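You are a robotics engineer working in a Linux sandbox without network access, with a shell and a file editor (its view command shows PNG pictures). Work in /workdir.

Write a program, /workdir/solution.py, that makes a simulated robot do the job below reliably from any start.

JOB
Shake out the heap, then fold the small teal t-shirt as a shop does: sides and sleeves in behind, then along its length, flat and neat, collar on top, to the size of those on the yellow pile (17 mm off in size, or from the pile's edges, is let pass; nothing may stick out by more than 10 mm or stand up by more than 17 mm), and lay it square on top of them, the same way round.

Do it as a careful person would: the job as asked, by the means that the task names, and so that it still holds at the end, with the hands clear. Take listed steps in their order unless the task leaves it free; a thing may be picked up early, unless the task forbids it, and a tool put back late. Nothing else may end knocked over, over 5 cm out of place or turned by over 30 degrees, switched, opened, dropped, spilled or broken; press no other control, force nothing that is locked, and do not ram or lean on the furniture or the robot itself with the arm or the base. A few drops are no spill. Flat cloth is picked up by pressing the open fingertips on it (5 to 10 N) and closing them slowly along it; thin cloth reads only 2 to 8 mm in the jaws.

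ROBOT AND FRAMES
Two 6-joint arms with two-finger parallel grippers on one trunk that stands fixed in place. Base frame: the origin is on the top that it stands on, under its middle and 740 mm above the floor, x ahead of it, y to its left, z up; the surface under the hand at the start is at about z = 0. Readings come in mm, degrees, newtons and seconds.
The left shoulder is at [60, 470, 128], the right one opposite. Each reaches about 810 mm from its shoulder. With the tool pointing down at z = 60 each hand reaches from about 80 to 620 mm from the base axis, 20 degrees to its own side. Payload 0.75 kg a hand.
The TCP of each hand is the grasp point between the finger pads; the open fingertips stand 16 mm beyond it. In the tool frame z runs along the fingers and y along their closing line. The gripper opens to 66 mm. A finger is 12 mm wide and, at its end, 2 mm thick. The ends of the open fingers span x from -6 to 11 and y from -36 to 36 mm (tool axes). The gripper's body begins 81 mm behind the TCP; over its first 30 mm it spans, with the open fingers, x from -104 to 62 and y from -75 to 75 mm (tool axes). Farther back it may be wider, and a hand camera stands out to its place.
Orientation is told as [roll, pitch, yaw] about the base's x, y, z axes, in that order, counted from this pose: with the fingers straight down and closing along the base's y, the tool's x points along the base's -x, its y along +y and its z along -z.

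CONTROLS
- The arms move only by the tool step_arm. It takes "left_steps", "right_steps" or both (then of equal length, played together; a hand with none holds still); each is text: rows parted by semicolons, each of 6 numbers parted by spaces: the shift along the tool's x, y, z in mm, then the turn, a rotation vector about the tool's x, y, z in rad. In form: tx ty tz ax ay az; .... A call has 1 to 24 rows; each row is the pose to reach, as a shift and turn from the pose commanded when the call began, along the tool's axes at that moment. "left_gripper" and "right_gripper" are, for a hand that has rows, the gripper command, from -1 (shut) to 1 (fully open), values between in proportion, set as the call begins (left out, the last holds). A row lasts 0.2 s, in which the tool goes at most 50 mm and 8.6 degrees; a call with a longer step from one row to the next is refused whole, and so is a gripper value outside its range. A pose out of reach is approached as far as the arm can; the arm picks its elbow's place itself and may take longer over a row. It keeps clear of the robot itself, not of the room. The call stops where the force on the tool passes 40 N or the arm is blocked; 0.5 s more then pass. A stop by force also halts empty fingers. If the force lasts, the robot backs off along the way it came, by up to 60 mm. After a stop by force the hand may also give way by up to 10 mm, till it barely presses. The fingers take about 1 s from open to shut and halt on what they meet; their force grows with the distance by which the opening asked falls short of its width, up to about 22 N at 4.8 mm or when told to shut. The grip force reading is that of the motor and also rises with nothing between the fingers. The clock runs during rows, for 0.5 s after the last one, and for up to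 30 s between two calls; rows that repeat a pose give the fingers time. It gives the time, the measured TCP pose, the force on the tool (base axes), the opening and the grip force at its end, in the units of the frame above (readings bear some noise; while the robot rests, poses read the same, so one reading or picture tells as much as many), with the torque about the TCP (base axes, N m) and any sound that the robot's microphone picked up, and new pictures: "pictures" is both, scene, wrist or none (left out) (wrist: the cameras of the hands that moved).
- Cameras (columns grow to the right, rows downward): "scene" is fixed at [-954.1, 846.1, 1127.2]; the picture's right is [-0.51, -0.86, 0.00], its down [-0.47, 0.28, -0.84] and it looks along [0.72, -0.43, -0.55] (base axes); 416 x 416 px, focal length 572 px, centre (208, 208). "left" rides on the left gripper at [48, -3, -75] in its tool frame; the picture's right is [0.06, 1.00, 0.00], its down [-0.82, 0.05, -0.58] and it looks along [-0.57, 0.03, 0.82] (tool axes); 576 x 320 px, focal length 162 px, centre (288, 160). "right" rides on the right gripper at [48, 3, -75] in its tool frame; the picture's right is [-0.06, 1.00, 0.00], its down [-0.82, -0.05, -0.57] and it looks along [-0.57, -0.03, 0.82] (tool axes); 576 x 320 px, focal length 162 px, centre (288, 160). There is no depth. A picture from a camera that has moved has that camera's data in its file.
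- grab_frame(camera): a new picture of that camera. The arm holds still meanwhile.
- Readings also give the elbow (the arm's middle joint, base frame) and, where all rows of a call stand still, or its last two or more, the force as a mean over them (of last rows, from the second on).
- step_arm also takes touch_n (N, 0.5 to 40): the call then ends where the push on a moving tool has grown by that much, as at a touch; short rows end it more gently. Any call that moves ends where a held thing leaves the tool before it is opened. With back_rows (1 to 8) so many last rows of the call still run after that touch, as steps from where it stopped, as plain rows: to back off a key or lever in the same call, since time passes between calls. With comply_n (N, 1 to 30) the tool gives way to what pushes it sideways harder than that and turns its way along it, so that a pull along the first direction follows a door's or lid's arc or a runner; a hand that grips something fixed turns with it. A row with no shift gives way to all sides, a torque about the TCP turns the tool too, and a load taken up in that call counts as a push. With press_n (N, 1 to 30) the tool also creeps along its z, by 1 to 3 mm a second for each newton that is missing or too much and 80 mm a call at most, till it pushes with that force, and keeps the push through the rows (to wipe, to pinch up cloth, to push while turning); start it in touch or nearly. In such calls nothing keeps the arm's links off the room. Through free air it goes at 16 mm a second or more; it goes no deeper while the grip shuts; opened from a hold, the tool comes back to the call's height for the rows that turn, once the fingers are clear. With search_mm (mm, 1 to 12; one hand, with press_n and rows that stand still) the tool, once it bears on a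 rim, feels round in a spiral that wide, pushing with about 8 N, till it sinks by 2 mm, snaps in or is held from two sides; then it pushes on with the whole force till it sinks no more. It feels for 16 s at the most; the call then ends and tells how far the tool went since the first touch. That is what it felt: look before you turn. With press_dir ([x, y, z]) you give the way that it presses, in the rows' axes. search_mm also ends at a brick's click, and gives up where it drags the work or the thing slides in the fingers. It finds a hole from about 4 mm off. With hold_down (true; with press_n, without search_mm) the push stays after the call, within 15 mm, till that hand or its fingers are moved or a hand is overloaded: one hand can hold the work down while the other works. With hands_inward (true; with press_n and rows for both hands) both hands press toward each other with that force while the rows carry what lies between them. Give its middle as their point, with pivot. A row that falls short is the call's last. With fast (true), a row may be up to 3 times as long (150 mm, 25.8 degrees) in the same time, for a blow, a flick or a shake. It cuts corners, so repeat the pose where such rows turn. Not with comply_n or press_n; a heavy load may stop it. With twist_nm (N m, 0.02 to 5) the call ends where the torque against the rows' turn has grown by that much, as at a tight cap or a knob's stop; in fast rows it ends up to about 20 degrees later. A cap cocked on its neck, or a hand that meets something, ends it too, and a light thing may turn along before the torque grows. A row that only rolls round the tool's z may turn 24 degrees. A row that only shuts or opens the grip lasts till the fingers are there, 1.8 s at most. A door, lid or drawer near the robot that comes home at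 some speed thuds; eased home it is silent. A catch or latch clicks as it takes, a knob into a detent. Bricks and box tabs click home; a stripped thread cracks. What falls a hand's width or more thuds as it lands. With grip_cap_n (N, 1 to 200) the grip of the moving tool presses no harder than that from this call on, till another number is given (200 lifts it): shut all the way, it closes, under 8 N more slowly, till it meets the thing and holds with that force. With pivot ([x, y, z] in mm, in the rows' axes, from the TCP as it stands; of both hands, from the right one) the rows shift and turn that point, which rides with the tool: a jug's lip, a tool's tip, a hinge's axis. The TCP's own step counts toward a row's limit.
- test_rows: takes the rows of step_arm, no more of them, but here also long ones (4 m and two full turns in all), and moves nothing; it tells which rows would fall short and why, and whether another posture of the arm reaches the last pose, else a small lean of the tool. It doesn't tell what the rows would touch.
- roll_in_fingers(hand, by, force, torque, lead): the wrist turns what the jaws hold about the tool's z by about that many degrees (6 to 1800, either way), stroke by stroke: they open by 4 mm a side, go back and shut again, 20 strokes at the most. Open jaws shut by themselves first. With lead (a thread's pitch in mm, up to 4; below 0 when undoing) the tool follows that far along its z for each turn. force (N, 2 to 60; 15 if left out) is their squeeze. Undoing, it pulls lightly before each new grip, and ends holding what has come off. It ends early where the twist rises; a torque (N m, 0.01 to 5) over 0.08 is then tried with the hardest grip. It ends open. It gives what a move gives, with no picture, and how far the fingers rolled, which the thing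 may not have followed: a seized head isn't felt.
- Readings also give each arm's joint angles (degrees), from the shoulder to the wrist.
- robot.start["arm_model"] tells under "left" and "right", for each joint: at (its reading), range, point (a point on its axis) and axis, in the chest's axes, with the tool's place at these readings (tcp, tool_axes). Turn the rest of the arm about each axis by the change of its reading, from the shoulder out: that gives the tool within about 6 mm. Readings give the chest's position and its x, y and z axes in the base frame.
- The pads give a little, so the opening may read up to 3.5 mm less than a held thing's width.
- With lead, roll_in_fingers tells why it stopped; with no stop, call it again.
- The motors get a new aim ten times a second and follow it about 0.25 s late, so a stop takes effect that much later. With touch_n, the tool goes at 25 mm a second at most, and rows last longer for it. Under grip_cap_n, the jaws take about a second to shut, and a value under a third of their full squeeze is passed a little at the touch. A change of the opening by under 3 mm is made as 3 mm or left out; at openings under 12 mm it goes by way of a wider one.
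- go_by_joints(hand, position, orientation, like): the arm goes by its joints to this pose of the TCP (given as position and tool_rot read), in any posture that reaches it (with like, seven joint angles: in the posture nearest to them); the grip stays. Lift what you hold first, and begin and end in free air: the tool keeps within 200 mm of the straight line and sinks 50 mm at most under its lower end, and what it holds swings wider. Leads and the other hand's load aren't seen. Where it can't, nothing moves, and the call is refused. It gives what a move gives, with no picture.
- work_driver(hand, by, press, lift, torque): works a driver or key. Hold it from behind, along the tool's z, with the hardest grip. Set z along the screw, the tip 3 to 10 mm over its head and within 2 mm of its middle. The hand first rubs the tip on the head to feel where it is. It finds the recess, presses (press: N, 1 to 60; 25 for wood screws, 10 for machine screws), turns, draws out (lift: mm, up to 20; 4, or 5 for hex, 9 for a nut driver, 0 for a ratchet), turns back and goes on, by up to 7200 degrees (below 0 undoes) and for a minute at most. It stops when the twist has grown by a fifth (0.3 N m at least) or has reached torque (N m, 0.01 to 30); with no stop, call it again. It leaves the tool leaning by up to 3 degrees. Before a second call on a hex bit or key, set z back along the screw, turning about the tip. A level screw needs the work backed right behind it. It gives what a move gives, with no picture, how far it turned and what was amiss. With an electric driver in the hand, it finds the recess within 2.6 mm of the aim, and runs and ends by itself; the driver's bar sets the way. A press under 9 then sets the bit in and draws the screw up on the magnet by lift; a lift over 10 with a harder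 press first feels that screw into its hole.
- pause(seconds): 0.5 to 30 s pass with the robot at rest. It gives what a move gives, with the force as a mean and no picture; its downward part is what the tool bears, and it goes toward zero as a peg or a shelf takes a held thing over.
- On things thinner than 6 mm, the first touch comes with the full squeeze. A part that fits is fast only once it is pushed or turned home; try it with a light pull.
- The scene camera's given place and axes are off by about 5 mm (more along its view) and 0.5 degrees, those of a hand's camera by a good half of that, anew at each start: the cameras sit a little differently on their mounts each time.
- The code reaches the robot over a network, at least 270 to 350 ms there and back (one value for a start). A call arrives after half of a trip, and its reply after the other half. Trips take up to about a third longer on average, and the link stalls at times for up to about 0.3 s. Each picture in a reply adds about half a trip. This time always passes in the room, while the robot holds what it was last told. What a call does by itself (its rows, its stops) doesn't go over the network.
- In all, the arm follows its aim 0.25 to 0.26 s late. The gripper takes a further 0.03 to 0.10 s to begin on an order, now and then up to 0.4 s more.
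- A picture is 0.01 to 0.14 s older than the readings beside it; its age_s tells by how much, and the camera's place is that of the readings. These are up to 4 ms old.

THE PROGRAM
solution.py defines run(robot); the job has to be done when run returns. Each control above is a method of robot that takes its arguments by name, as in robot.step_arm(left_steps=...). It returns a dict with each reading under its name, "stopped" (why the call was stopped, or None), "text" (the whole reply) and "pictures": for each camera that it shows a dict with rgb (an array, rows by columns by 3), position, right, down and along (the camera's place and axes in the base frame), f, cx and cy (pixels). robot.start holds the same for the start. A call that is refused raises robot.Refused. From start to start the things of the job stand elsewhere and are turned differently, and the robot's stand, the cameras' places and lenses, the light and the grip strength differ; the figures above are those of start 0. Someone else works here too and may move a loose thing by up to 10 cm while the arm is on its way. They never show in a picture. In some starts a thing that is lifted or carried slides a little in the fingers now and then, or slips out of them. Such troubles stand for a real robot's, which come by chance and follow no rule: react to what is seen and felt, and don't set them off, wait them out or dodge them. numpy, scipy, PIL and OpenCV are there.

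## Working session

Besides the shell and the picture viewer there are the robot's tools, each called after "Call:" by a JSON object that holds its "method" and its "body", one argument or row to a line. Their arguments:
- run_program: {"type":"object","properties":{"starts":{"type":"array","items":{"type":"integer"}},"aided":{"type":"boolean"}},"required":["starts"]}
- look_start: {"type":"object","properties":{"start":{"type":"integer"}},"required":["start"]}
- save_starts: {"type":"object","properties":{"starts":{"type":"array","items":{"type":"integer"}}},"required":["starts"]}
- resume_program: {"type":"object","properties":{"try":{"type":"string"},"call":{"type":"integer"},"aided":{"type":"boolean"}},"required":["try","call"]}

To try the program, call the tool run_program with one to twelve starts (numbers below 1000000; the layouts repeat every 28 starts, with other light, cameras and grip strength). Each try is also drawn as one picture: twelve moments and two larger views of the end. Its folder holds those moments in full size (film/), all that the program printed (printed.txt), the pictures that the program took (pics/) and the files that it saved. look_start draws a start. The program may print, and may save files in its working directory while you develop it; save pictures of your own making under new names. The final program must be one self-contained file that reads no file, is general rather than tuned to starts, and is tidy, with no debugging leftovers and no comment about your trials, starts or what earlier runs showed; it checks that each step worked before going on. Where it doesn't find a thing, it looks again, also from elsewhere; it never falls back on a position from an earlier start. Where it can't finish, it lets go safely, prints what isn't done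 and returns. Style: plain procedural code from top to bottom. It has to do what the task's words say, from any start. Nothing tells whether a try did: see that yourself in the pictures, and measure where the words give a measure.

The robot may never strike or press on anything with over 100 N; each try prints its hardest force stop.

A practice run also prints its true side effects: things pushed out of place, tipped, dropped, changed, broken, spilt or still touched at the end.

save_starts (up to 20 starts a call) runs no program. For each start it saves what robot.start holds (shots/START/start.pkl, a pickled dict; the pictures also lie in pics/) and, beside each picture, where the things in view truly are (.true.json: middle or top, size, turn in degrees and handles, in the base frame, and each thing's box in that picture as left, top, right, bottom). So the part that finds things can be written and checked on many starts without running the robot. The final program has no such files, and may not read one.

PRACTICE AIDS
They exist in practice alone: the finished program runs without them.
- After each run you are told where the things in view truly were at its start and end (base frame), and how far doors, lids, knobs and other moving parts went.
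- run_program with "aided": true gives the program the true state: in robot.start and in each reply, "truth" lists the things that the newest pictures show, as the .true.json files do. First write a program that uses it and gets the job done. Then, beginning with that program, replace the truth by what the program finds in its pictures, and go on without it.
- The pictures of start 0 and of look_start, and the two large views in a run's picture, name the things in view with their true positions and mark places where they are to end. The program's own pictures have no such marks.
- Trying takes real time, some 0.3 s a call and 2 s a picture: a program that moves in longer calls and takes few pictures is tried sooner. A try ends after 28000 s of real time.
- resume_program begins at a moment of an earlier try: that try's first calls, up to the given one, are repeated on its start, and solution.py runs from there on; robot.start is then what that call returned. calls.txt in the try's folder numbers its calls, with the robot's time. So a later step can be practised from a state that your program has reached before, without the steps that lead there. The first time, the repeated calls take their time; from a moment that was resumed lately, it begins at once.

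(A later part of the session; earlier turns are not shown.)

```bash
cd /workdir; ls; wc -l src/*.py; cat mk.sh
```

```text
__pycache__
dev
mk.sh
pics
runs
shots
solution.py
src
start0
v
  255 src/a_core.py
  234 src/b_see.py
  221 src/c_hands.py
  203 src/d_survey.py
  192 src/e_spread.py
  140 src/f_fold.py
   71 src/z_dev.py
 1316 total
#!/bin/bash
cd /workdir; cat src/[a-y]_*.py "$@" src/z_dev.py > solution.py; python -m py_compile solution.py && wc -l solution.py
```

```bash
cd /workdir; cat src/a_core.py src/b_see.py
```

```text
"""Shake out a heaped t-shirt, fold it as a shop does and lay it on the pile.

Lengths are mm, angles are degrees. A hand's pose is six numbers: x, y, z of the fingertips, how far
the fingers lean away from the shoulder, how far they lean to the left, and the roll about them.
"""
import cv2
import numpy as np
from scipy.ndimage import map_coordinates
from scipy.optimize import least_squares

HANDS = ("left", "right")
SHOULDER = {"left": np.array([60.0, 470.0, 128.0]), "right": np.array([60.0, -470.0, 128.0])}
UPPER_ARM, FOREARM, WRIST_TO_TCP, TCP_TO_TIP = 306.0, 300.0, 199.7, 16.0
DOWN = np.diag([-1.0, 1.0, -1.0])
X, Y, Z = np.eye(3)

STATE = {}


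class Unfinished(Exception):
    """A step of the job could not be done."""


# ---------------------------------------------------------------- geometry

def unit(v):
    v = np.asarray(v, float)
    return v / (np.linalg.norm(v, axis=-1, keepdims=True) + 1e-9)


def turn(vector):
    """Rotation matrix of a rotation vector in degrees."""
    return cv2.Rodrigues(np.radians(np.asarray(vector, float)))[0]


def rotation_vector(matrix):
    return np.degrees(cv2.Rodrigues(matrix)[0].ravel())


def heading(v):
    return float(np.degrees(np.arctan2(v[1], v[0])))


def toward(angle):
    return np.array([np.cos(np.radians(angle)), np.sin(np.radians(angle))])


def wrap(angle, period=360.0):
    return (angle + period / 2) % period - period / 2


def placed(points, place):
    """Points of a flat thing's own frame in the base frame; place is x, y, heading."""
    return np.asarray(points, float) @ turn(Z * place[2])[:2, :2].T + place[:2]


def local(points, place):
    return (np.asarray(points, float) - place[:2]) @ turn(Z * place[2])[:2, :2]


def raised(points, z):
    points = np.asarray(points, float)
    return np.concatenate([points, np.full(points.shape[:-1] + (1,), float(z))], -1)


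def box(length, width):
    return np.array([[1, 1], [1, -1], [-1, -1], [-1, 1]]) * [length / 2, width / 2]


# ---------------------------------------------------------------- the arms

def frame(hand, pose):
    """TCP and tool axes of a pose."""
    azimuth = heading(pose[:2] - SHOULDER[hand][:2])
    axes = turn(Z * azimuth) @ turn(-Y * pose[3]) @ turn(X * pose[4]) @ DOWN @ turn(Z * pose[5])
    return pose[:3] - TCP_TO_TIP * axes[:, 2], axes


def pose_for(hand, tip, fingers, closing, roll_near=0.0, period=180.0):
    """The pose whose fingers point along one direction and close along another."""
    tip = np.asarray(tip, float)
    d = turn(-Z * heading(tip[:2] - SHOULDER[hand][:2])) @ unit(fingers)
    pose = np.r_[tip, np.degrees(np.arctan2(d[0], -d[2])), np.degrees(np.arcsin(d[1])), 0.0]
    axes = frame(hand, pose)[1]
    roll = np.degrees(np.arctan2(-closing @ axes[:, 0], closing @ axes[:, 1]))
    pose[5] = roll_near + wrap(roll - roll_near, period)
    return pose


def joints(hand, tcp, axes):
    """A point and the axis of each joint, and the bend of the wrist."""
    shoulder = SHOULDER[hand]
    wrist = tcp - WRIST_TO_TCP * axes[:, 2]
    span = np.linalg.norm(wrist - shoulder)
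    out = unit(wrist - shoulder)
    side = unit(np.cross(Z, out))
    cos = np.clip((UPPER_ARM ** 2 + span ** 2 - FOREARM ** 2) / (2 * UPPER_ARM * span), -1, 1)
    elbow = shoulder + UPPER_ARM * (cos * out + np.sqrt(1 - cos ** 2) * np.cross(out, side))
    forearm = unit(wrist - elbow)
    pitch = np.cross(forearm, axes[:, 2])
    pitch = unit(pitch * np.sign(pitch @ side) + 0.01 * side)
    bend = np.degrees(np.arccos(np.clip(forearm @ axes[:, 2], -1, 1)))
    return [(shoulder, Z), (shoulder, side), (elbow, side), (wrist, forearm), (wrist, pitch), (tcp, axes[:, 2])], bend


def reachable(hand, pose):
    chain, bend = joints(hand, *frame(hand, pose))
    wrist = chain[3][0] - SHOULDER[hand]
    in_front = wrist[:2] @ unit(pose[:2] - SHOULDER[hand][:2]) > 70
    return in_front and 180 < np.linalg.norm(wrist) < 580 and bend < 122 and chain[2][0][1] > -530


def eased(hand, tip, closing, fingers, roll_near, period):
    """The pose nearest to the one asked that the arm reaches with ease by leaning the fingers, or None."""
    tip = np.asarray(tip, float)
    side = unit(np.cross(Z, tip - SHOULDER[hand]))
    closing = side if closing is None else np.r_[closing, 0.0][:3]
    for lean in sorted(range(-39, 101, 3), key=abs):
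        pose = pose_for(hand, tip, turn(-side * lean) @ unit(fingers), closing, roll_near, period)
        if reachable(hand, pose):
            return pose
    return None


def easy_pose(hand, tip, closing=None, fingers=-Z, roll_near=0.0, period=180.0):
    pose = eased(hand, tip, closing, fingers, roll_near, period)
    if pose is None:
        raise Unfinished("a place lies out of the %s hand's reach" % hand)
    return pose


def shifted(hand, pose, by):
    """A pose moved elsewhere, turned as little as may be."""
    axes = frame(hand, pose)[1]
    return easy_pose(hand, pose[:3] + by, axes[:, 1], axes[:, 2], pose[5])


def joint_error(chain, offsets):
    """Rotation and shift from where the motors read the hand to where it is."""
    spin, shift = np.eye(3), np.zeros(3)
    for (point, axis), angle in zip(chain, offsets):
        step = turn(axis * angle)
        shift = shift + spin @ (point - step @ point)
        spin = spin @ step
    return spin, shift


def reading(hand, reply):
    roll, pitch, yaw = reply[hand + "_tool_rot"]
    return np.array(reply[hand + "_position"], float), turn(Z * yaw) @ turn(Y * pitch) @ turn(X * roll) @ DOWN


def where(hand):
    """The pose that a hand has got to."""
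    tcp, axes = reading(hand, STATE["reply"])
    spin, shift = joint_error(joints(hand, tcp, axes)[0], STATE["offsets"][hand])
    tcp, axes = spin @ tcp + shift, spin @ axes
    return pose_for(hand, tcp + TCP_TO_TIP * axes[:, 2], axes[:, 2], axes[:, 1], STATE["pose"][hand][5], 360.0)


def command_for(hand, pose):
    """What the motors must read for a pose. A nearly straight wrist is kept in the arm's plane."""
    goal, goal_axes = frame(hand, pose)
    share = np.clip((joints(hand, goal, goal_axes)[1] - 15) / 15, 0, 1)
    tcp, axes = goal, goal_axes
    for _ in range(3):
        spin, shift = joint_error(joints(hand, tcp, axes)[0], STATE["offsets"][hand])
        tip = spin.T @ (pose[:3] - shift)
        plain = frame(hand, np.r_[tip, pose[3:]])[1]
        axes = turn(share * rotation_vector(spin.T @ goal_axes @ plain.T)) @ plain
        tcp = tip - TCP_TO_TIP * axes[:, 2]
    return tcp, axes


def resync(hand):
    STATE["command"][hand] = reading(hand, STATE["reply"])
    STATE["pose"][hand] = where(hand)


def row_text(hand, commands):
    tcp, axes = STATE["command"][hand]
    rows = [np.r_[axes.T @ (p - tcp), np.radians(rotation_vector(axes.T @ r))] for p, r in commands]
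    return ";".join(" ".join("%.5f" % v for v in row) for row in rows)


def plan(routes, step=45.0, swivel=7.5):
    """Cut the hands' routes into rows; the hands pass their waypoints together."""
    now = {hand: STATE["pose"][hand] for hand in routes}
    last = {hand: STATE["command"][hand] for hand in routes}
    rows = {hand: [] for hand in routes}
    for i in range(max(len(route) for route in routes.values())):
        goal = {hand: np.array(route[min(i, len(route) - 1)], float) for hand, route in routes.items()}
        count = 1
        while True:
            part, excess = {}, 0.0
            for hand in routes:
                poses = np.linspace(now[hand], goal[hand], count + 1)[1:]
                part[hand] = [(pose, command_for(hand, pose)) for pose in poses]
                chain = [last[hand]] + [command for _, command in part[hand]]
                for (p, r), (q, s) in zip(chain, chain[1:]):
                    excess = max(excess, np.linalg.norm(q - p) / step, np.linalg.norm(rotation_vector(r.T @ s)) / swivel)
            if excess <= 1:
                break
            if count > 150:
                raise Unfinished("no smooth way for the hand")
            count = max(count + 1, int(count * min(excess, 8)))
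        for hand in routes:
            rows[hand] += part[hand]
            last[hand] = part[hand][-1][1]
        now = goal
    return rows


def move(routes, grip=None, step=45.0, swivel=7.5, rest=0, **options):
    """Take each hand through its waypoints. Tells whether the whole way was gone."""
    routes = {hand: np.atleast_2d(np.array(route, float)) for hand, route in routes.items()}
    rows = plan(routes, step, swivel)
    rows = {hand: part + [part[-1]] * rest for hand, part in rows.items()}
    count = len(next(iter(rows.values())))
    for first in range(0, count, 24):
        arguments = dict(options)
        if first + 24 < count:
            arguments.pop("pictures", None)
        for hand, part in rows.items():
            arguments[hand + "_steps"] = row_text(hand, [command for _, command in part[first:first + 24]])
            if grip is not None and first == 0:
                arguments[hand + "_gripper"] = grip
        reply = STATE["reply"] = STATE["robot"].step_arm(**arguments)
        cut_short = bool(reply["stopped"]) or any("out of reach" in key for key in reply)
        for hand, part in rows.items():
            pose, (tcp, axes) = part[first:first + 24][-1]
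            crept = ((reading(hand, reply)[0] - tcp) @ axes[:, 2] + 3) * axes[:, 2] * ("press_n" in options)
            STATE["pose"][hand], STATE["command"][hand] = pose + np.r_[crept, 0, 0, 0], (tcp + crept, axes)
            if cut_short:
                resync(hand)
        if cut_short:
            return False
    return True


def jaws(width):
    """Gripper command for an opening."""
    return width / 33.0 - 1.0


def stay(hands, **options):
    return move({hand: STATE["pose"][hand] for hand in hands}, **options)


def begin(robot):
    STATE.update(robot=robot, reply=robot.start, command={}, pose={hand: np.zeros(6) for hand in HANDS},
                 offsets={hand: np.zeros(6) for hand in HANDS}, mount={hand: np.zeros(6) for hand in HANDS})
    for hand in HANDS:
        resync(hand)


# ---------------------------------------------------------------- pictures

PILE_SIZE, PILE_TOP = np.array([229.0, 189.0]), 50.0
BOARD_SIZE, BOARD_TOP = np.array([280.0, 240.0]), 8.0
BASKET_SIZE, BASKET_TOP = np.array([300.0, 146.0]), 90.0
FINGER_CORNERS = np.array([[9.2, -33.5, 16.0], [9.2, 33.5, 16.0]])


def colours(rgb):
    """Masks of the teal cloth, its orange print, the yellow pile and the black robot."""
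    r, g, b = cv2.GaussianBlur(rgb.astype(np.float32), (0, 0), 0.8).transpose(2, 0, 1)
    teal = (g - r) / (g + r + 20) > 0.06
    warm = (r - b) / (r + 20) > 0.55
    orange = warm & (g < 0.58 * r)
    return {"teal": teal, "orange": orange, "yellow": warm & ~orange, "dark": ~teal & (np.maximum(r, g) < 50)}


def view_of(hand, reply):
    picture = reply["pictures"][hand]
    tcp, axes = reading(hand, reply)
    view = dict(picture, hand=hand, tcp=tcp, axes=axes, chain=joints(hand, tcp, axes)[0], **colours(picture["rgb"]))
    view["eye"], view["sight"] = camera_place(view, STATE["offsets"][hand], STATE["mount"][hand])
    return view


def camera_place(view, offsets, mount):
    spin, shift = joint_error(view["chain"], offsets)
    sight = turn(view["axes"] @ mount[:3]) @ np.stack([view["right"], view["down"], view["along"]], 1)
    return spin @ (view["position"] + view["axes"] @ mount[3:]) + shift, spin @ sight


def project(view, points, place=None):
    """Pixel columns and rows of points; those behind the camera land far outside."""
    eye, sight = place or (view["eye"], view["sight"])
    d = (points - eye) @ sight
    pixels = view["f"] * d[..., :2] / np.maximum(d[..., 2:], 1.0) + [view["cx"] - 0.5, view["cy"] - 0.5]
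    return np.where(d[..., 2:] > 10, np.clip(pixels, -999, 9999), -999.0)


def sample(image, pixels, outside=0.0):
    """An image's values at a table of pixels."""
    return cv2.remap(image.astype(np.float32), pixels.astype(np.float32), None, cv2.INTER_LINEAR,
                     borderMode=cv2.BORDER_CONSTANT, borderValue=outside)


def grown(mask, size):
    return cv2.dilate(mask.astype(np.uint8), np.ones((size, size), np.uint8)) > 0


def grid(low, high, cell):
    """Table of x, y points; rows run along x."""
    return np.stack(np.meshgrid(np.arange(low[0], high[0], cell), np.arange(low[1], high[1], cell), indexing="ij"), -1)


def drawn(polygon, points):
    """Mask of a polygon on a grid."""
    cell = points[1, 0, 0] - points[0, 0, 0]
    mask = np.zeros(points.shape[:2], np.uint8)
    corners = np.round((np.asarray(polygon) - points[0, 0])[:, ::-1] / cell * 16).astype(np.int32)
    return cv2.fillPoly(mask, [corners], 1, shift=4).astype(np.float32)


def rough_pile(views):
    """Place of the pile from its colours; the print lies away from the collar."""
    points, patch = grid((-200, -600), (600, 300), 6.0), grid((-168, -168), (169, 169), 6.0)
    body, emblem = 0.0, 0.0
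    for view in views:
        pixels = project(view, raised(points, PILE_TOP - 5))
        pile = view["yellow"] | view["orange"]
        body = body + sample(np.where(pile, 1.0, np.where(view["dark"], 0.0, -0.7)), pixels)
        emblem = emblem + sample(view["orange"], pixels)
    best, place = 0.0, None
    for angle in range(-180, 180, 4):
        here = np.array([0.0, 0.0, angle])
        score = (cv2.filter2D(body, -1, drawn(placed(box(*PILE_SIZE), here), patch))
                 + cv2.filter2D(emblem, -1, drawn(placed(box(90, 130) - [50, 0], here), patch)))
        if score.max() > best:
            best, place = score.max(), np.r_[points.reshape(-1, 2)[score.argmax()], angle]
    return place if best * 36 > 0.4 * PILE_SIZE.prod() else None


def find_basket(views):
    """Place of the basket, from its bright rim and the dark line at its foot."""
    points, patch = grid((60, 260), (680, 720), 3.0), grid((-180, -180), (181, 181), 3.0)
    bright, dark = 0.0, 0.0
    for view in views:
        fine, wide = (cv2.GaussianBlur(np.log(view["rgb"].astype(np.float32).mean(2) + 8), (0, 0), blur) for blur in (0.8, 3))
        free = ~grown(view["dark"] | view["teal"], 11)
        ridges, edges = np.clip(fine - wide, -0.08, 0.08) * free, np.minimum(np.hypot(*np.gradient(fine)), 0.04) * free
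        bright = bright + sample(ridges + edges / 2, project(view, raised(points, BASKET_TOP)))
        dark = dark - sample(ridges, project(view, raised(points, 0)))
    best, place = -np.inf, None
    for angle in range(-40, 41, 2):
        outer, inner, foot = (drawn(placed(shape, np.array([0.0, 0.0, angle])), patch) for shape in
                              (box(*BASKET_SIZE + 2), box(*BASKET_SIZE - 10), box(240, 6) - [0, BASKET_SIZE[1] / 2]))
        score = cv2.filter2D(bright, -1, outer - inner) + cv2.filter2D(dark, -1, foot)
        if score.max() > best:
            best, place = score.max(), np.r_[points.reshape(-1, 2)[score.argmax()], angle]
    return place


# ---------------------------------------------------------------- calibration

def finger_corners(views):
    """Pixels of the open fingers' tips, which stay dark in all pictures of a hand."""
    bright = np.percentile([view["rgb"].mean(2) for view in views], 70, axis=0)
    bright = cv2.resize(cv2.GaussianBlur(bright.astype(np.float32), (0, 0), 0.6), None, fx=4, fy=4)
    corners = []
    for column, inward in ((232, 1), (343, -1)):
        window = bright[4 * 105:4 * 150, 4 * (column - 22):4 * (column + 22)]
        rows, columns = np.nonzero(window < np.mean(np.percentile(window, [3, 70])))
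        i = np.argmax(0.6 * inward * columns - rows)
        corners.append([column - 22 + (columns[i] - 1.5) / 4, 105 + (rows[i] - 1.5) / 4])
    return np.array(corners)


def landmarks(room):
    """Points on the edges of the board and of the table: where, along what, toward the bright side."""
    front, left, back = room[5:8]
    board = raised(placed(box(*room[3:5]), room[:3]), BOARD_TOP)
    table = raised([[front, -560], [front, left], [back, left], [back, -560]], 0.0) @ turn(Z * room[8]).T
    edges = [(board[i - 1], board[i], 30) for i in range(4)] + [(table[i], table[i + 1], 60) for i in range(3)]
    points = np.vstack([a + (b - a) * np.linspace(0.05, 0.95, n)[:, None] for a, b, n in edges])
    along = np.vstack([np.tile(unit(b - a), (n, 1)) for a, b, n in edges])
    return points, along, np.cross(along, Z), np.repeat(np.arange(7), [n for _, _, n in edges])


def edge_strengths(view, points, along, inward, offsets):
    """How much brighter the picture gets across each edge point, at some pixel offsets."""
    if "shade" not in view:
        view["shade"] = np.log(cv2.GaussianBlur(view["rgb"][..., 2].astype(np.float32), (0, 0), 0.7) + 8)
        view["busy"] = grown(view["teal"] | view["yellow"] | view["orange"] | view["dark"], 5)
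    pixels = project(view, points)
    tangent = unit(project(view, points + along) - pixels)
    normal = tangent[:, ::-1] * [-1, 1]
    normal *= np.sign(((project(view, points + inward) - pixels) * normal).sum(1))[:, None]
    line = pixels[:, None] + offsets[None, :, None] * normal[:, None]
    strength = sum(sample(view["shade"], line + (normal + k * tangent)[:, None], np.nan)
                   - sample(view["shade"], line + (k * tangent - normal)[:, None], np.nan) for k in (-2, 0, 2)) / 3
    strength[(sample(view["busy"], line, 1.0) > 0) | np.isnan(strength)] = -1
    return pixels, normal, strength


def edge_matches(view, room, reach, edges):
    points, along, inward, edge = landmarks(room)
    offsets = np.arange(-reach, reach + 0.1, 0.5)
    pixels, normal, strength = edge_strengths(view, points, along, inward, offsets)
    peak = np.clip(strength.argmax(1), 1, len(offsets) - 2)
    before, top, after = (strength[np.arange(len(peak)), peak + k] for k in (-1, 0, 1))
    good = (top > 0.04) & (top >= before) & (top >= after) & (np.minimum(before, after) > 0) & (edge < edges)
    good &= strength[:, len(offsets) // 2] > -1
    shift = offsets[peak] + 0.25 * (before - after) / np.minimum(before - 2 * top + after, -1e-6)
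    return np.nonzero(good)[0], (pixels + shift[:, None] * normal)[good], normal[good]


def scan_table(views, room):
    """Put the table's edges where the pictures agree on them."""
    for k, values in ((5, np.arange(-260, 20, 5)), (6, np.arange(540, 760, 5)), (7, np.arange(620, 900, 5))):
        scores = []
        for value in values:
            room[k] = value
            points, along, inward, edge = landmarks(room)
            mine = edge == k - 1
            scores.append(sum(np.clip(edge_strengths(view, points[mine], along[mine], inward[mine],
                                                     np.arange(-2.0, 3))[2].max(1), 0, 0.2).sum() for view in views))
        room[k] = values[np.argmax(np.convolve(scores, [1, 2, 3, 2, 1], "same"))]


def on_plane(view, pixels, height, place=None):
    """Where the rays through some pixels meet a level plane."""
    eye, sight = place or (view["eye"], view["sight"])
    rays = raised((pixels - [view["cx"] - 0.5, view["cy"] - 0.5]) / view["f"], 1.0) @ sight.T
    return (eye + rays * (height - eye[2]) / np.minimum(rays[:, 2:], -0.01))[:, :2]


def pile_rim(view, pile):
    """Some pixels on the rim of the yellow pile."""
    yellow = cv2.morphologyEx(view["yellow"].astype(np.uint8), cv2.MORPH_OPEN, np.ones((3, 3))) > 0
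    pixels = np.argwhere(yellow & grown(~yellow & ~view["orange"], 3))[::6, ::-1]
    return pixels[np.linalg.norm(on_plane(view, pixels, 35) - pile[:2], axis=1) < 260]


def calibrate(views, pile):
    """Find the joints' offsets and the cameras' mounts that make all pictures agree. Tells whether they do.

    First the yellow cloth is brought within the pile's outline, then the edges are matched ever more closely.
    """
    tips = {hand: finger_corners([view for view in views if view["hand"] == hand]) for hand in HANDS}
    rims = [pile_rim(view, pile) for view in views]
    prior = np.r_[np.zeros(24), pile, BOARD_SIZE, -100, 625, 750, 0]
    spread = np.r_[np.tile([1.3, 0.8, 1.0, 2.5, 1.8, 2.5, 0.3, 0.3, 0.3, 3, 3, 3], 2), 40, 40, 8, 1, 1, 200, 200, 200, 0.3]
    value = prior.copy()

    def place_of(view, value):
        mine = value[12 * HANDS.index(view["hand"]):][:12]
        return camera_place(view, mine[:6], mine[6:])

    def misfit(value, matches):
        if matches:
            points = landmarks(value[24:])[0]
            parts = [((project(view, points[index], place_of(view, value)) - pixels) * normal).sum(1)
                     for view, (index, pixels, normal) in zip(views, matches)]
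        else:
            spots = np.vstack([on_plane(view, pixels, 35, place_of(view, value)) for view, pixels in zip(views, rims)])
            parts = [np.maximum(np.abs(local(spots, value[24:27])) - PILE_SIZE / 2 + 8, 0).ravel()]
        for k, hand in enumerate(HANDS):
            view = next(view for view in views if view["hand"] == hand)
            place = camera_place(view, np.zeros(6), value[12 * k + 6:12 * k + 12])
            parts.append((project(view, view["tcp"] + FINGER_CORNERS @ view["axes"].T, place) - tips[hand]).ravel())
        return np.concatenate(parts)

    for stage, reach in enumerate((90, 40, 14, 8, 14, 8, 5, 3, 2.5)):
        if stage == 4:
            scan_table(views, value[24:])
        matches = [edge_matches(view, value[24:], reach, 4 if stage < 4 else 7) for view in views if stage > 1]
        for _ in range(3):
            error = misfit(value, matches)
            slope = np.stack([(misfit(value + 1e-3 * spread * e, matches) - error) * 1e3 for e in np.eye(len(value))], 1)
            weight = 1 / (1 + (5 * error / reach) ** 2) / np.clip(reach / 2, 1.5, 10) ** 2
            weight[-8:] = 2 / (1 + (error[-8:] / 4) ** 2)
            value -= spread * np.linalg.solve(slope.T @ (slope * weight[:, None]) + np.eye(len(value)),
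                                              slope.T @ (weight * error) + (value - prior) / spread)
        for view in views:
            view["eye"], view["sight"] = place_of(view, value)
    owners = np.repeat([view["hand"] for view in views], [len(match[0]) for match in matches])
    if min(np.sum(np.abs(error[:-8][owners == hand]) < 1) for hand in HANDS) < 24 * len(views):
        for view in views:
            view["eye"], view["sight"] = place_of(view, prior)
        return False
    for k, hand in enumerate(HANDS):
        STATE["offsets"][hand], STATE["mount"][hand] = value[12 * k:12 * k + 6], value[12 * k + 6:12 * k + 12]
    say("room", value[24:])
    return True
```

```bash
cd /workdir; cat src/c_hands.py src/d_survey.py
```

```text
# ---------------------------------------------------------------- handling cloth

PARK = {"left": [330, 400, 280, 0, 0, 0], "right": [330, -300, 280, 0, 0, 0]}
OWN_SIDE = {"left": 1, "right": -1}
HAND_BALLS = np.array([[0, 52, -95, 25], [0, -52, -95, 25], [-80, 0, -105, 28], [45, 0, -90, 22],
                       [0, 25, -45, 20], [0, -25, -45, 20]])
MAST_BALLS = np.vstack([np.linspace([0, 0, 100, 18], [-160, 0, 570, 18], 16), [[0, 0, 20, 50], [0, 0, 60, 38]]])


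class Setback(Exception):
    """A step went wrong in a way that a fresh try may mend."""


def balls(hand, pose):
    """An arm as balls: x, y, z, radius."""
    tcp, axes = frame(hand, pose)
    chain = joints(hand, tcp, axes)[0]
    links = np.vstack([np.linspace(chain[2][0], chain[3][0], 8), np.linspace(chain[3][0], tcp - 100 * axes[:, 2], 4)])
    return np.vstack([np.c_[links, np.full(12, 36)], np.c_[tcp + HAND_BALLS[:, :3] @ axes.T, HAND_BALLS[:, 3]]])


def gap(a, b):
    return (np.linalg.norm(a[:, None, :3] - b[None, :, :3], axis=-1) - a[:, None, 3] - b[None, :, 3]).min()


def room_gap(arm):
    """How far an arm stays from the mast, the table, the pile and the basket."""
    over_pile = (np.abs(local(arm[:, :2], STATE["pile"])) < PILE_SIZE / 2 + arm[:, 3:]).all(1)
    over_basket = local(arm[:, :2], STATE["basket"])[:, 1] + arm[:, 3] > -BASKET_SIZE[1] / 2 - 15
    ground = np.where(over_basket, BASKET_TOP, np.where(over_pile, PILE_TOP, 0.0))
    return min(gap(arm, MAST_BALLS) - 15, (arm[:, 2] - arm[:, 3] - ground).min())


def pinch_choices(hand, grip, scoop, slack):
    """Poses that can pinch at a grip, each with its cost and its balls, the best first.

    The finger outside the cloth's edge should be the lower one, so that it gets all layers.
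    Close to its shoulder an arm is too stiff to press gently.
    """
    if np.linalg.norm(grip["point"] - SHOULDER[hand][:2]) < 235:
        return []
    swing = [heading(grip.get(key, grip["point"]) - SHOULDER[hand][:2]) for key in ("point", "end")]
    choices, spin = [], grip.get("spin", 0) + swing[0] - swing[1]
    for swivel in np.unique([0, -slack, slack, -slack / 2, slack / 2]):
        inward = np.r_[toward(heading(grip["inward"]) + swivel), 0]
        for sense in grip.get("senses", (1, -1)):
            for lean in range(-45, 46, 9):
                for cant in scoop + np.array([0, 8, -6, 16, 24, -14]):
                    fingers = turn(inward * lean) @ turn(np.cross(inward, Z) * cant) @ -Z
                    pose = pose_for(hand, np.r_[grip["point"] - 10 * inward[:2], 0], fingers, sense * inward, 0.0, 360.0)
                    rolls = np.abs([pose[5], pose[5] - spin])
                    if rolls.max() < 155 and reachable(hand, pose) and joints(hand, *frame(hand, pose))[1] > 24:
                        arm = balls(hand, pose)
                        cost = abs(swivel) / 10 + (lean / 20) ** 2 + abs(cant - scoop) / 8 + 5 * (cant < -2) + rolls.mean() / 100
                        if room_gap(arm) > 8:
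                            choices.append((cost, pose, arm))
    return sorted(choices, key=lambda choice: choice[0])


def pinch_poses(grips, scoop=6, slack=15):
    """Poses for the grips of one or two hands that keep them apart, or None."""
    choices = [pinch_choices(hand, grip, scoop, slack)[:80] for hand, grip in grips.items()]
    if len(choices) == 1:
        teams = [(choice,) for choice in choices[0]]
    else:
        teams = sorted(((a, b) for a in choices[0] for b in choices[1]), key=lambda team: team[0][0] + team[1][0])
    for team in teams:
        if len(team) == 1 or gap(team[0][2], team[1][2]) > 20:
            return {hand: choice[1] for hand, choice in zip(grips, team)}
    return None


def holding(hand):
    return 0.6 < STATE["reply"][hand + "_opening"] < 15


def go(routes, **options):
    """A move through free air."""
    if not move(routes, **options):
        raise Setback("a hand was stopped on its way")


def carry(routes, **options):
    """A move with cloth in the hands."""
    if not (move(routes, **options) and all(holding(hand) for hand in routes)):
        raise Setback("the cloth slipped from a hand")


def nip(grips, poses, width, thickness):
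    """Press the open fingers on the cloth and shut them, the outer one sweeping the edge up to the inner one.

    The soft arms stick on the table, so they are first pushed until the fingers slide.
    """
    starts, sweeps, inward = {}, {}, {hand: np.r_[grip["inward"], 0, 0, 0, 0] for hand, grip in grips.items()}
    for hand, grip in grips.items():
        closing = frame(hand, poses[hand])[1][:, 1] * width / 2
        sweeps[hand] = np.r_[closing[:2] * np.sign(closing[:2] @ grip["inward"]), min(0, thickness - abs(closing[2])), 0, 0, 0]
        starts[hand] = np.r_[grip["point"] - sweeps[hand][:2], abs(closing[2]), poses[hand][3:]]
    near = {hand: shifted(hand, start - 5 * inward[hand], 30 * Z) for hand, start in starts.items()}
    move(near, grip=jaws(width), step=30, rest=1)
    lag = {hand: np.clip(near[hand][:3] - where(hand)[:3], -25, 25) for hand in grips}
    move({hand: start - 4 * inward[hand] + np.r_[lag[hand] + 3 * Z, 0, 0, 0] for hand, start in starts.items()}, step=16, rest=1)
    for k in range(5):
        now = {hand: where(hand) for hand in grips}
        short = {hand: (starts[hand] - now[hand]) @ inward[hand] for hand in grips}
        if k and max(short.values()) < 2.5 and max(heights[hand] - now[hand][2] for hand in grips) < 5:
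            break
        heights = {hand: now[hand][2] for hand in grips}
        for hand in grips:
            grips[hand].setdefault("held", now[hand][:2] + sweeps[hand][:2])
        move({hand: STATE["pose"][hand] + inward[hand] * np.clip((1 + 0.7 * k) * short[hand], 0, 8) for hand in grips}, press_n=6, rest=2)
    move({hand: STATE["pose"][hand] + sweeps[hand] for hand in grips}, grip=-1, press_n=6, step=7, rest=3)


def pinch(options, width=38, scoop=6, slack=15, thickness=1):
    """Pinch the cloth at the first set of grips that the hands can get at; a hand that misses tries farther in.

    A grip is the point where the fingers are to meet and the way from the cloth's edge inward.
    """
    for grips in options:
        poses = pinch_poses(grips, scoop, slack)
        if poses:
            break
    else:
        raise Setback("the hands cannot get at the cloth")
    idle = {hand: PARK[hand] for hand in HANDS if hand not in grips and not holding(hand)}
    go({hand: shifted(hand, pose, Z * 130) for hand, pose in poses.items()} | idle, grip=jaws(width))
    nip(grips, poses, width, thickness)
    missed = {hand: grip for hand, grip in grips.items() if not holding(hand)}
    if missed:
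        say("MISSED", *missed)
        for grip in missed.values():
            grip["point"] = grip.pop("held") + 14 * grip["inward"]
        go({hand: shifted(hand, where(hand), 25 * Z) for hand in missed})
        nip(missed, poses, width + 12, thickness)
    if not all(holding(hand) for hand in grips):
        raise Setback("the fingers caught no cloth")
    return grips


def settle(goals):
    """Make up for the lag of the soft joints, so that the hands come to rest where they should."""
    for _ in range(2):
        errors = {hand: goal[:3] - where(hand)[:3] for hand, goal in goals.items()}
        if np.abs(list(errors.values())).max() > 3:
            carry({hand: STATE["pose"][hand] + np.r_[np.clip(0.8 * error, -10, 10), 0, 0, 0] for hand, error in errors.items()}, rest=1)


def let_go(ways):
    """Open the fingers a little, and draw each hand off its way and up."""
    stay(ways, grip=jaws(24), rest=1)
    go({hand: [shifted(hand, STATE["pose"][hand], np.r_[way, rise]) for rise in (18, 130)] for hand, way in ways.items()})


def pair_poses(station, width, spreads, back):
    """Poses of two hands side by side that lean apart and back, and how clear they keep."""
    facing, poses = toward(station[3]), {}
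    for (hand, side), spread in zip(OWN_SIDE.items(), spreads):
        outward = side * toward(station[3] + 90)
        fingers = np.r_[-np.tan(np.radians(spread)) * outward - np.tan(np.radians(back)) * facing, -1]
        poses[hand] = eased(hand, np.r_[station[:2] + outward * width / 2, station[2]], side * facing, fingers,
                            side * 20 - station[3], 360.0)
        if poses[hand] is None:
            return None, -1.0
    arms = [balls(hand, pose) for hand, pose in poses.items()]
    return poses, min(gap(*arms), gap(np.vstack(arms), MAST_BALLS) - 10)


def pair(stations, width):
    """Routes for two hands side by side; a station is x, y, z of their middle and the way they face."""
    best, routes = 0.0, None
    for left, right, back in sorted(np.ndindex(8, 4, 4), key=lambda leans: np.linalg.norm(np.multiply(leans, [1, 1, 2]))):
        poses, least = [], np.inf
        for station in np.array(stations, float):
            found, clearance = pair_poses(station, width, (8 * left, 8 * right), 12 * back)
            poses, least = poses + [found], min(least, clearance)
            if least <= best:
                break
        if least > best:
            best, routes = least, {hand: [pose[hand] for pose in poses] for hand in HANDS}
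        if best > 20:
            break
    if routes is None:
        raise Unfinished("the hands cannot carry the shirt there together")
    return routes


def shake(routes):
    """Jerk the hands up and down between two poses each, and end at the first."""
    carry({hand: route[0] for hand, route in routes.items()})
    carry({hand: [low, low, high, high] * 3 for hand, (high, low) in routes.items()}, fast=True, step=100, swivel=22, rest=2)


def pair_grips(points, inward):
    """Grips for two hands side by side, the left at the first point."""
    ahead = np.sign(toward(heading(points[0] - points[1]) - 90) @ inward)
    return {hand: {"point": point, "inward": inward, "senses": [OWN_SIDE[hand] * ahead]} for hand, point in zip(HANDS, points)}


def held_at():
    """The middle between the hands, how far apart they are and the way they face."""
    left, right = (where(hand)[:2] for hand in HANDS)
    return (left + right) / 2, np.linalg.norm(left - right), wrap(heading(left - right) - 90)


def put_down():
    """Lower whatever the hands still hold to the free part of the table, let go and draw back."""
    held = [hand for hand in HANDS if holding(hand)]
    for hand in HANDS:
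        if hand not in held:
            move({hand: STATE["pose"][hand]}, grip=jaws(30))
            move({hand: [shifted(hand, STATE["pose"][hand], Z * max(0, 160 - STATE["pose"][hand][2])), PARK[hand]]})
    if len(held) == 2:
        move(pair([(330, 110, max(where("left")[2], 200), 0), (400, 110, 35, 0)], held_at()[1]))
    elif held:
        hand, height = held[0], max(where(held[0])[2], 200)
        move({hand: [easy_pose(hand, [330, 100, z], roll_near=STATE["pose"][hand][5] / 3) for z in (height, 50)]})
    if held:
        stay(held, grip=jaws(30), rest=1)
        move({hand: shifted(hand, STATE["pose"][hand], Z * 150) for hand in held})

# ---------------------------------------------------------------- looking at the table

HALF_SHIRT = np.array([[14, 0], [9, 38], [0, 52], [16, 78], [39, 131], [76, 212], [102, 243], [185, 198], [189, 158],
                       [437, 158], [437, 0]], float)
SHIRT_LENGTH, HALF_WIDTH = HALF_SHIRT[-2]
CELL = 2.0
TABLE = grid((-40, -420), (680, 460), CELL)
CALIBRATION_POSES = {
    "left": [[230, 280, 354, 0, 0, 0], [333, 178, 334, 10, 0, 50], [252, 76, 285, 15, 0, 0],
             [404, 76, 245, 20, 0, 90], [334, 146, 315, 20, 0, 150], [284, -68, 187, 35, 0, 60]],
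    "right": [[300, -250, 354, 0, 0, 0], [332, -198, 334, 10, 0, -50], [298, -302, 284, -10, 0, 0],
              [380, -330, 244, 0, 0, -90], [334, -247, 315, 20, 0, -150], [400, -400, 234, 0, 0, -60]]}
OPEN_FINGERS = np.array([[0, 126], [90, 132], [226, 109], [243, 117], [243, 142], [196, 262], [168, 304], [392, 304],
                         [368, 275], [331, 146], [335, 120], [345, 117], [478, 155], [576, 156], [576, 320], [0, 320]])


def look_from(routes, **options):
    go(routes, rest=2, pictures="wrist", **options)
    return [view_of(hand, STATE["reply"]) for hand in routes]


def learn_the_room():
    """Find the pile and the basket, and calibrate both arms on the edges of the pile's board and of the table."""
    views = []
    for shift in ([0, 0, 0], [-30, 20, 25], [30, 10, -15]):
        for poses in zip(*CALIBRATION_POSES.values()):
            views += look_from({hand: pose + np.r_[shift, 0, 0, 0] for hand, pose in zip(HANDS, poses)}, grip=1)
        left, right = ([view for view in views if view["hand"] == hand] for hand in HANDS)
        pile = rough_pile(right)
        if pile is not None and calibrate(views, pile):
            STATE["pile"], STATE["basket"] = rough_pile(right), find_basket(left)
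            return go({"left": easy_pose("left", [330, 230, 320], Y), "right": PARK["right"]})
    raise Unfinished("the yellow pile and its board were not found")


def shirt_pixels(view):
    """Masks of the shirt with its print, of the pile, and of the robot."""
    warm = view["yellow"] | view["orange"]
    count, labels = cv2.connectedComponents(warm.astype(np.uint8))
    yellow_share = np.bincount(labels.ravel(), view["yellow"].ravel(), count) / np.bincount(labels.ravel())
    pile = warm & (yellow_share[labels] > 0.4) & (np.bincount(labels.ravel())[labels] > 150)
    shirt = cv2.morphologyEx((view["teal"] | warm & ~pile).astype(np.uint8), cv2.MORPH_CLOSE, np.ones((3, 3))) > 0
    fingers = cv2.fillPoly(np.zeros(shirt.shape, np.uint8), [OPEN_FINGERS], 1)[:, ::OWN_SIDE[view["hand"]]] > 0
    return shirt, pile, fingers | grown(view["dark"], 7)


def largest(mask):
    count, labels = cv2.connectedComponents(cv2.morphologyEx(mask.astype(np.uint8), cv2.MORPH_OPEN, np.ones((3, 3))))
    sizes = np.bincount(labels.ravel(), minlength=2)[1:]
    return labels == 1 + sizes.argmax()


def from_above(views, height=4.0):
    """The views joined into maps of the table; the nearest and steepest view counts most.

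    The footprint is where all views see the shirt, which also holds for a tall heap.
    """
    points = raised(TABLE, height)
    weights, sums, footprint = 1e-12, 0.0, True
    for view in views:
        shirt, pile, robot = shirt_pixels(view)
        pixels, ray = project(view, points), points - view["eye"]
        visible = sample(robot, pixels, 1.0) < 0.01
        weight = visible * (300 * ray[..., 2] ** 2 / np.linalg.norm(ray, axis=-1) ** 3) ** 6
        here = np.stack([sample(mask, pixels) for mask in (shirt, pile, shirt & (view["orange"] | view["yellow"]))])
        weights, sums = weights + weight, sums + weight * here
        footprint = footprint & (~visible | (here[0] + here[1] > 0.1))
    shirt, pile, emblem = sums / weights > 0.5
    return {"shirt": largest(shirt), "footprint": largest(shirt & footprint), "pile": largest(pile), "print": emblem}


def area(mask):
    return mask.sum() * CELL ** 2


def survey(stations=(150, 320, 490), height=4.0):
    """Look over the free part of the table with both hands."""
    views = []
    for x in sorted(stations, reverse=bool(STATE["pose"]["left"][0] > np.mean(stations))):
        views += look_from({"left": easy_pose("left", [x, 220, 300], Y), "right": easy_pose("right", [x, -40, 300], Y)}, grip=1)
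    sight = from_above(views, height)
    if area(sight["shirt"]) < 5000:
        raise Unfinished("the teal shirt was not found")
    return sight


def end_of(shirt, direction):
    """The outermost bit of cloth in a direction, and the way it points."""
    points = TABLE[shirt]
    tip = points[np.argmax(points @ direction)]
    tip = points[np.linalg.norm(points - tip, axis=1) < 10].mean(0)
    outward = unit(tip - points[np.linalg.norm(points - tip, axis=1) < 45].mean(0))
    return tip + 3 * outward, outward


def rim(mask, place, axis, side, stations):
    """How far a mask reaches along one of a place's axes, to one side, at some stations on the other."""
    points = local(TABLE[mask], place)
    return side * np.array([np.max(side * points[np.abs(points[:, 1 - axis] - station) < 1.5, axis], initial=-999) + 0.5
                            for station in stations])


def fitted_line(stations, values):
    """Slope, offset and unevenness of the line through most of some values."""
    first, second = np.triu_indices(len(stations), len(stations) // 3)
    slope = np.median((values[second] - values[first]) / (stations[second] - stations[first]))
    offset = np.median(values - slope * stations)
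    return slope, offset, np.percentile(np.abs(values - slope * stations - offset), 90)


def outline():
    """Points all round the flat shirt in its own frame, whose x runs from the collar to the hem."""
    half = np.vstack([np.linspace(a, b, int(np.linalg.norm(b - a) / 6), endpoint=False) for a, b in zip(HALF_SHIRT, HALF_SHIRT[1:])])
    return np.vstack([half, half * [1, -1]])


def depth_in(mask):
    """A function that tells how far points lie inside a mask."""
    inside, outside = (cv2.distanceTransform(part.astype(np.uint8), cv2.DIST_L2, 5) for part in (mask, ~mask))
    depth = CELL * (inside - outside - mask + 0.5)
    return lambda points: map_coordinates(depth, (points - TABLE[0, 0]).T / CELL, order=1, cval=-99.0)


def fitted_outline(depth, points, place):
    """The place near a rough one where points lie best on a mask's edge, and how far each is off."""
    fit = least_squares(lambda place: depth(placed(points, place)), place, loss="cauchy", f_scale=3.0)
    return fit.x, np.abs(fit.fun)


def top_edge(y):
    """Points on the edge that runs from sleeve to sleeve over the collar."""
    return np.stack([np.interp(np.abs(y), HALF_SHIRT[:7, 1], HALF_SHIRT[:7, 0]), y], -1)


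def find_shoulders(shirt):
    """The shirt's place as its collar tells it; None unless that lies flat and free, with both shoulders or a sleeve."""
    contours = cv2.findContours(shirt.astype(np.uint8), cv2.RETR_EXTERNAL, cv2.CHAIN_APPROX_NONE)[0]
    edge = TABLE[tuple(max(contours, key=len)[:, 0, ::-1].T)]
    depth, best, found = depth_in(shirt), 2.8, None
    for right, left in ((-140, 140), (-85, 215), (-215, 85)):
        points, places = top_edge(np.arange(right, left + 1, 5.0)), []
        chord = points[-1] - points[0]
        for k, start in enumerate(edge):
            onward = np.roll(edge, -k, 0)[::-1] - start
            angle = heading(onward[np.argmax(np.linalg.norm(onward, axis=1) > np.linalg.norm(chord))]) - heading(chord)
            places.append(np.r_[placed(-points[0], np.r_[start, angle]), wrap(angle)])
        place, errors = fitted_outline(depth, points, min(places, key=lambda place: np.mean(depth(placed(points, place)) ** 2)))
        say("shoulders", place, np.sqrt(np.mean(errors ** 2)))
        if np.sqrt(np.mean(errors ** 2)) < best:
            best, found = np.sqrt(np.mean(errors ** 2)), place
    return found


def find_hem(shirt):
    """The shirt's place as its lower part tells it; None unless that lies flat and free."""
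    patch, best, place = grid((-252, -252), (253, 253), 3 * CELL), 0.93, None
    for angle in range(0, 360, 4):
        inside, margin, around = (drawn(placed(box(length, 2 * HALF_WIDTH + extra) - [75, 0], np.array([0, 0, angle])), patch)
                                  for length, extra in ((134, -16), (166, 16), (210, 60)))
        around *= (1 - margin) * (patch @ toward(angle) > -150)
        score = cv2.filter2D(shirt[::3, ::3].astype(np.float32), -1, inside / inside.sum() - around / around.sum(),
                             borderType=cv2.BORDER_CONSTANT)
        if score.max() > best:
            best, place = score.max(), np.r_[TABLE[::3, ::3].reshape(-1, 2)[score.argmax()], angle]
    if place is None:
        return None
    across, along = np.arange(-110.0, 111, 5), np.arange(-150.0, -44, 5)
    slope, offset, uneven = fitted_line(across, rim(shirt, place, 0, 1, across))
    left, right = (rim(shirt, place, 1, side, along) for side in (1, -1))
    say("hem", place, best, uneven, np.percentile(np.abs(left - right - 2 * HALF_WIDTH), 80))
    if uneven > 10 or np.percentile(np.abs(left - right - 2 * HALF_WIDTH), 80) > 26:
        return None
    place = np.r_[placed([offset, np.median(left + right) / 2], place), place[2] - np.degrees(slope)]
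    return np.r_[placed([-SHIRT_LENGTH, 0], place), place[2]]


def grip_on(mask, place, point, outward, depth):
    """A grip on the cloth's edge near a point of a place's frame; outward is an angle in that frame."""
    spot = np.r_[placed(point, place), place[2] + outward]
    return {"point": placed([np.median(rim(mask, spot, 0, 1, [-4, 0, 4])) - depth, 0], spot), "inward": -toward(spot[2])}


def fitted_box(mask, place):
    """Place, length and width of a nearly rectangular thing, from a rough place of it."""
    for _ in range(3):
        points = local(TABLE[mask], place)
        low, high = np.percentile(points, [15, 85], axis=0)
        along = np.arange(low[0], high[0], 4.0)
        slopes = [fitted_line(along, rim(mask, place, 1, side, along))[0] for side in (1, -1)]
        place = np.r_[placed((low + high) / 2, place), place[2] + np.degrees(np.mean(slopes))]
    half = (high - low) / 2
    ends = np.array([[side * np.percentile(side * rim(mask, place, axis, side, np.linspace(-1, 1, 31) * half[1 - axis]), 70)
                      for axis in (0, 1)] for side in (-1, 1)])
    return np.r_[placed(ends.mean(0), place), place[2]], ends[1] - ends[0]


def look_at_pile(height):
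    """Maps from the right hand above the pile, true at some height."""
    views = []
    for x, y in ((-75, -30), (25, 30)):
        views += look_from({"right": easy_pose("right", np.r_[STATE["pile"][:2] + [x, y], 290], Y)}, grip=1)
    return from_above(views, height)
```

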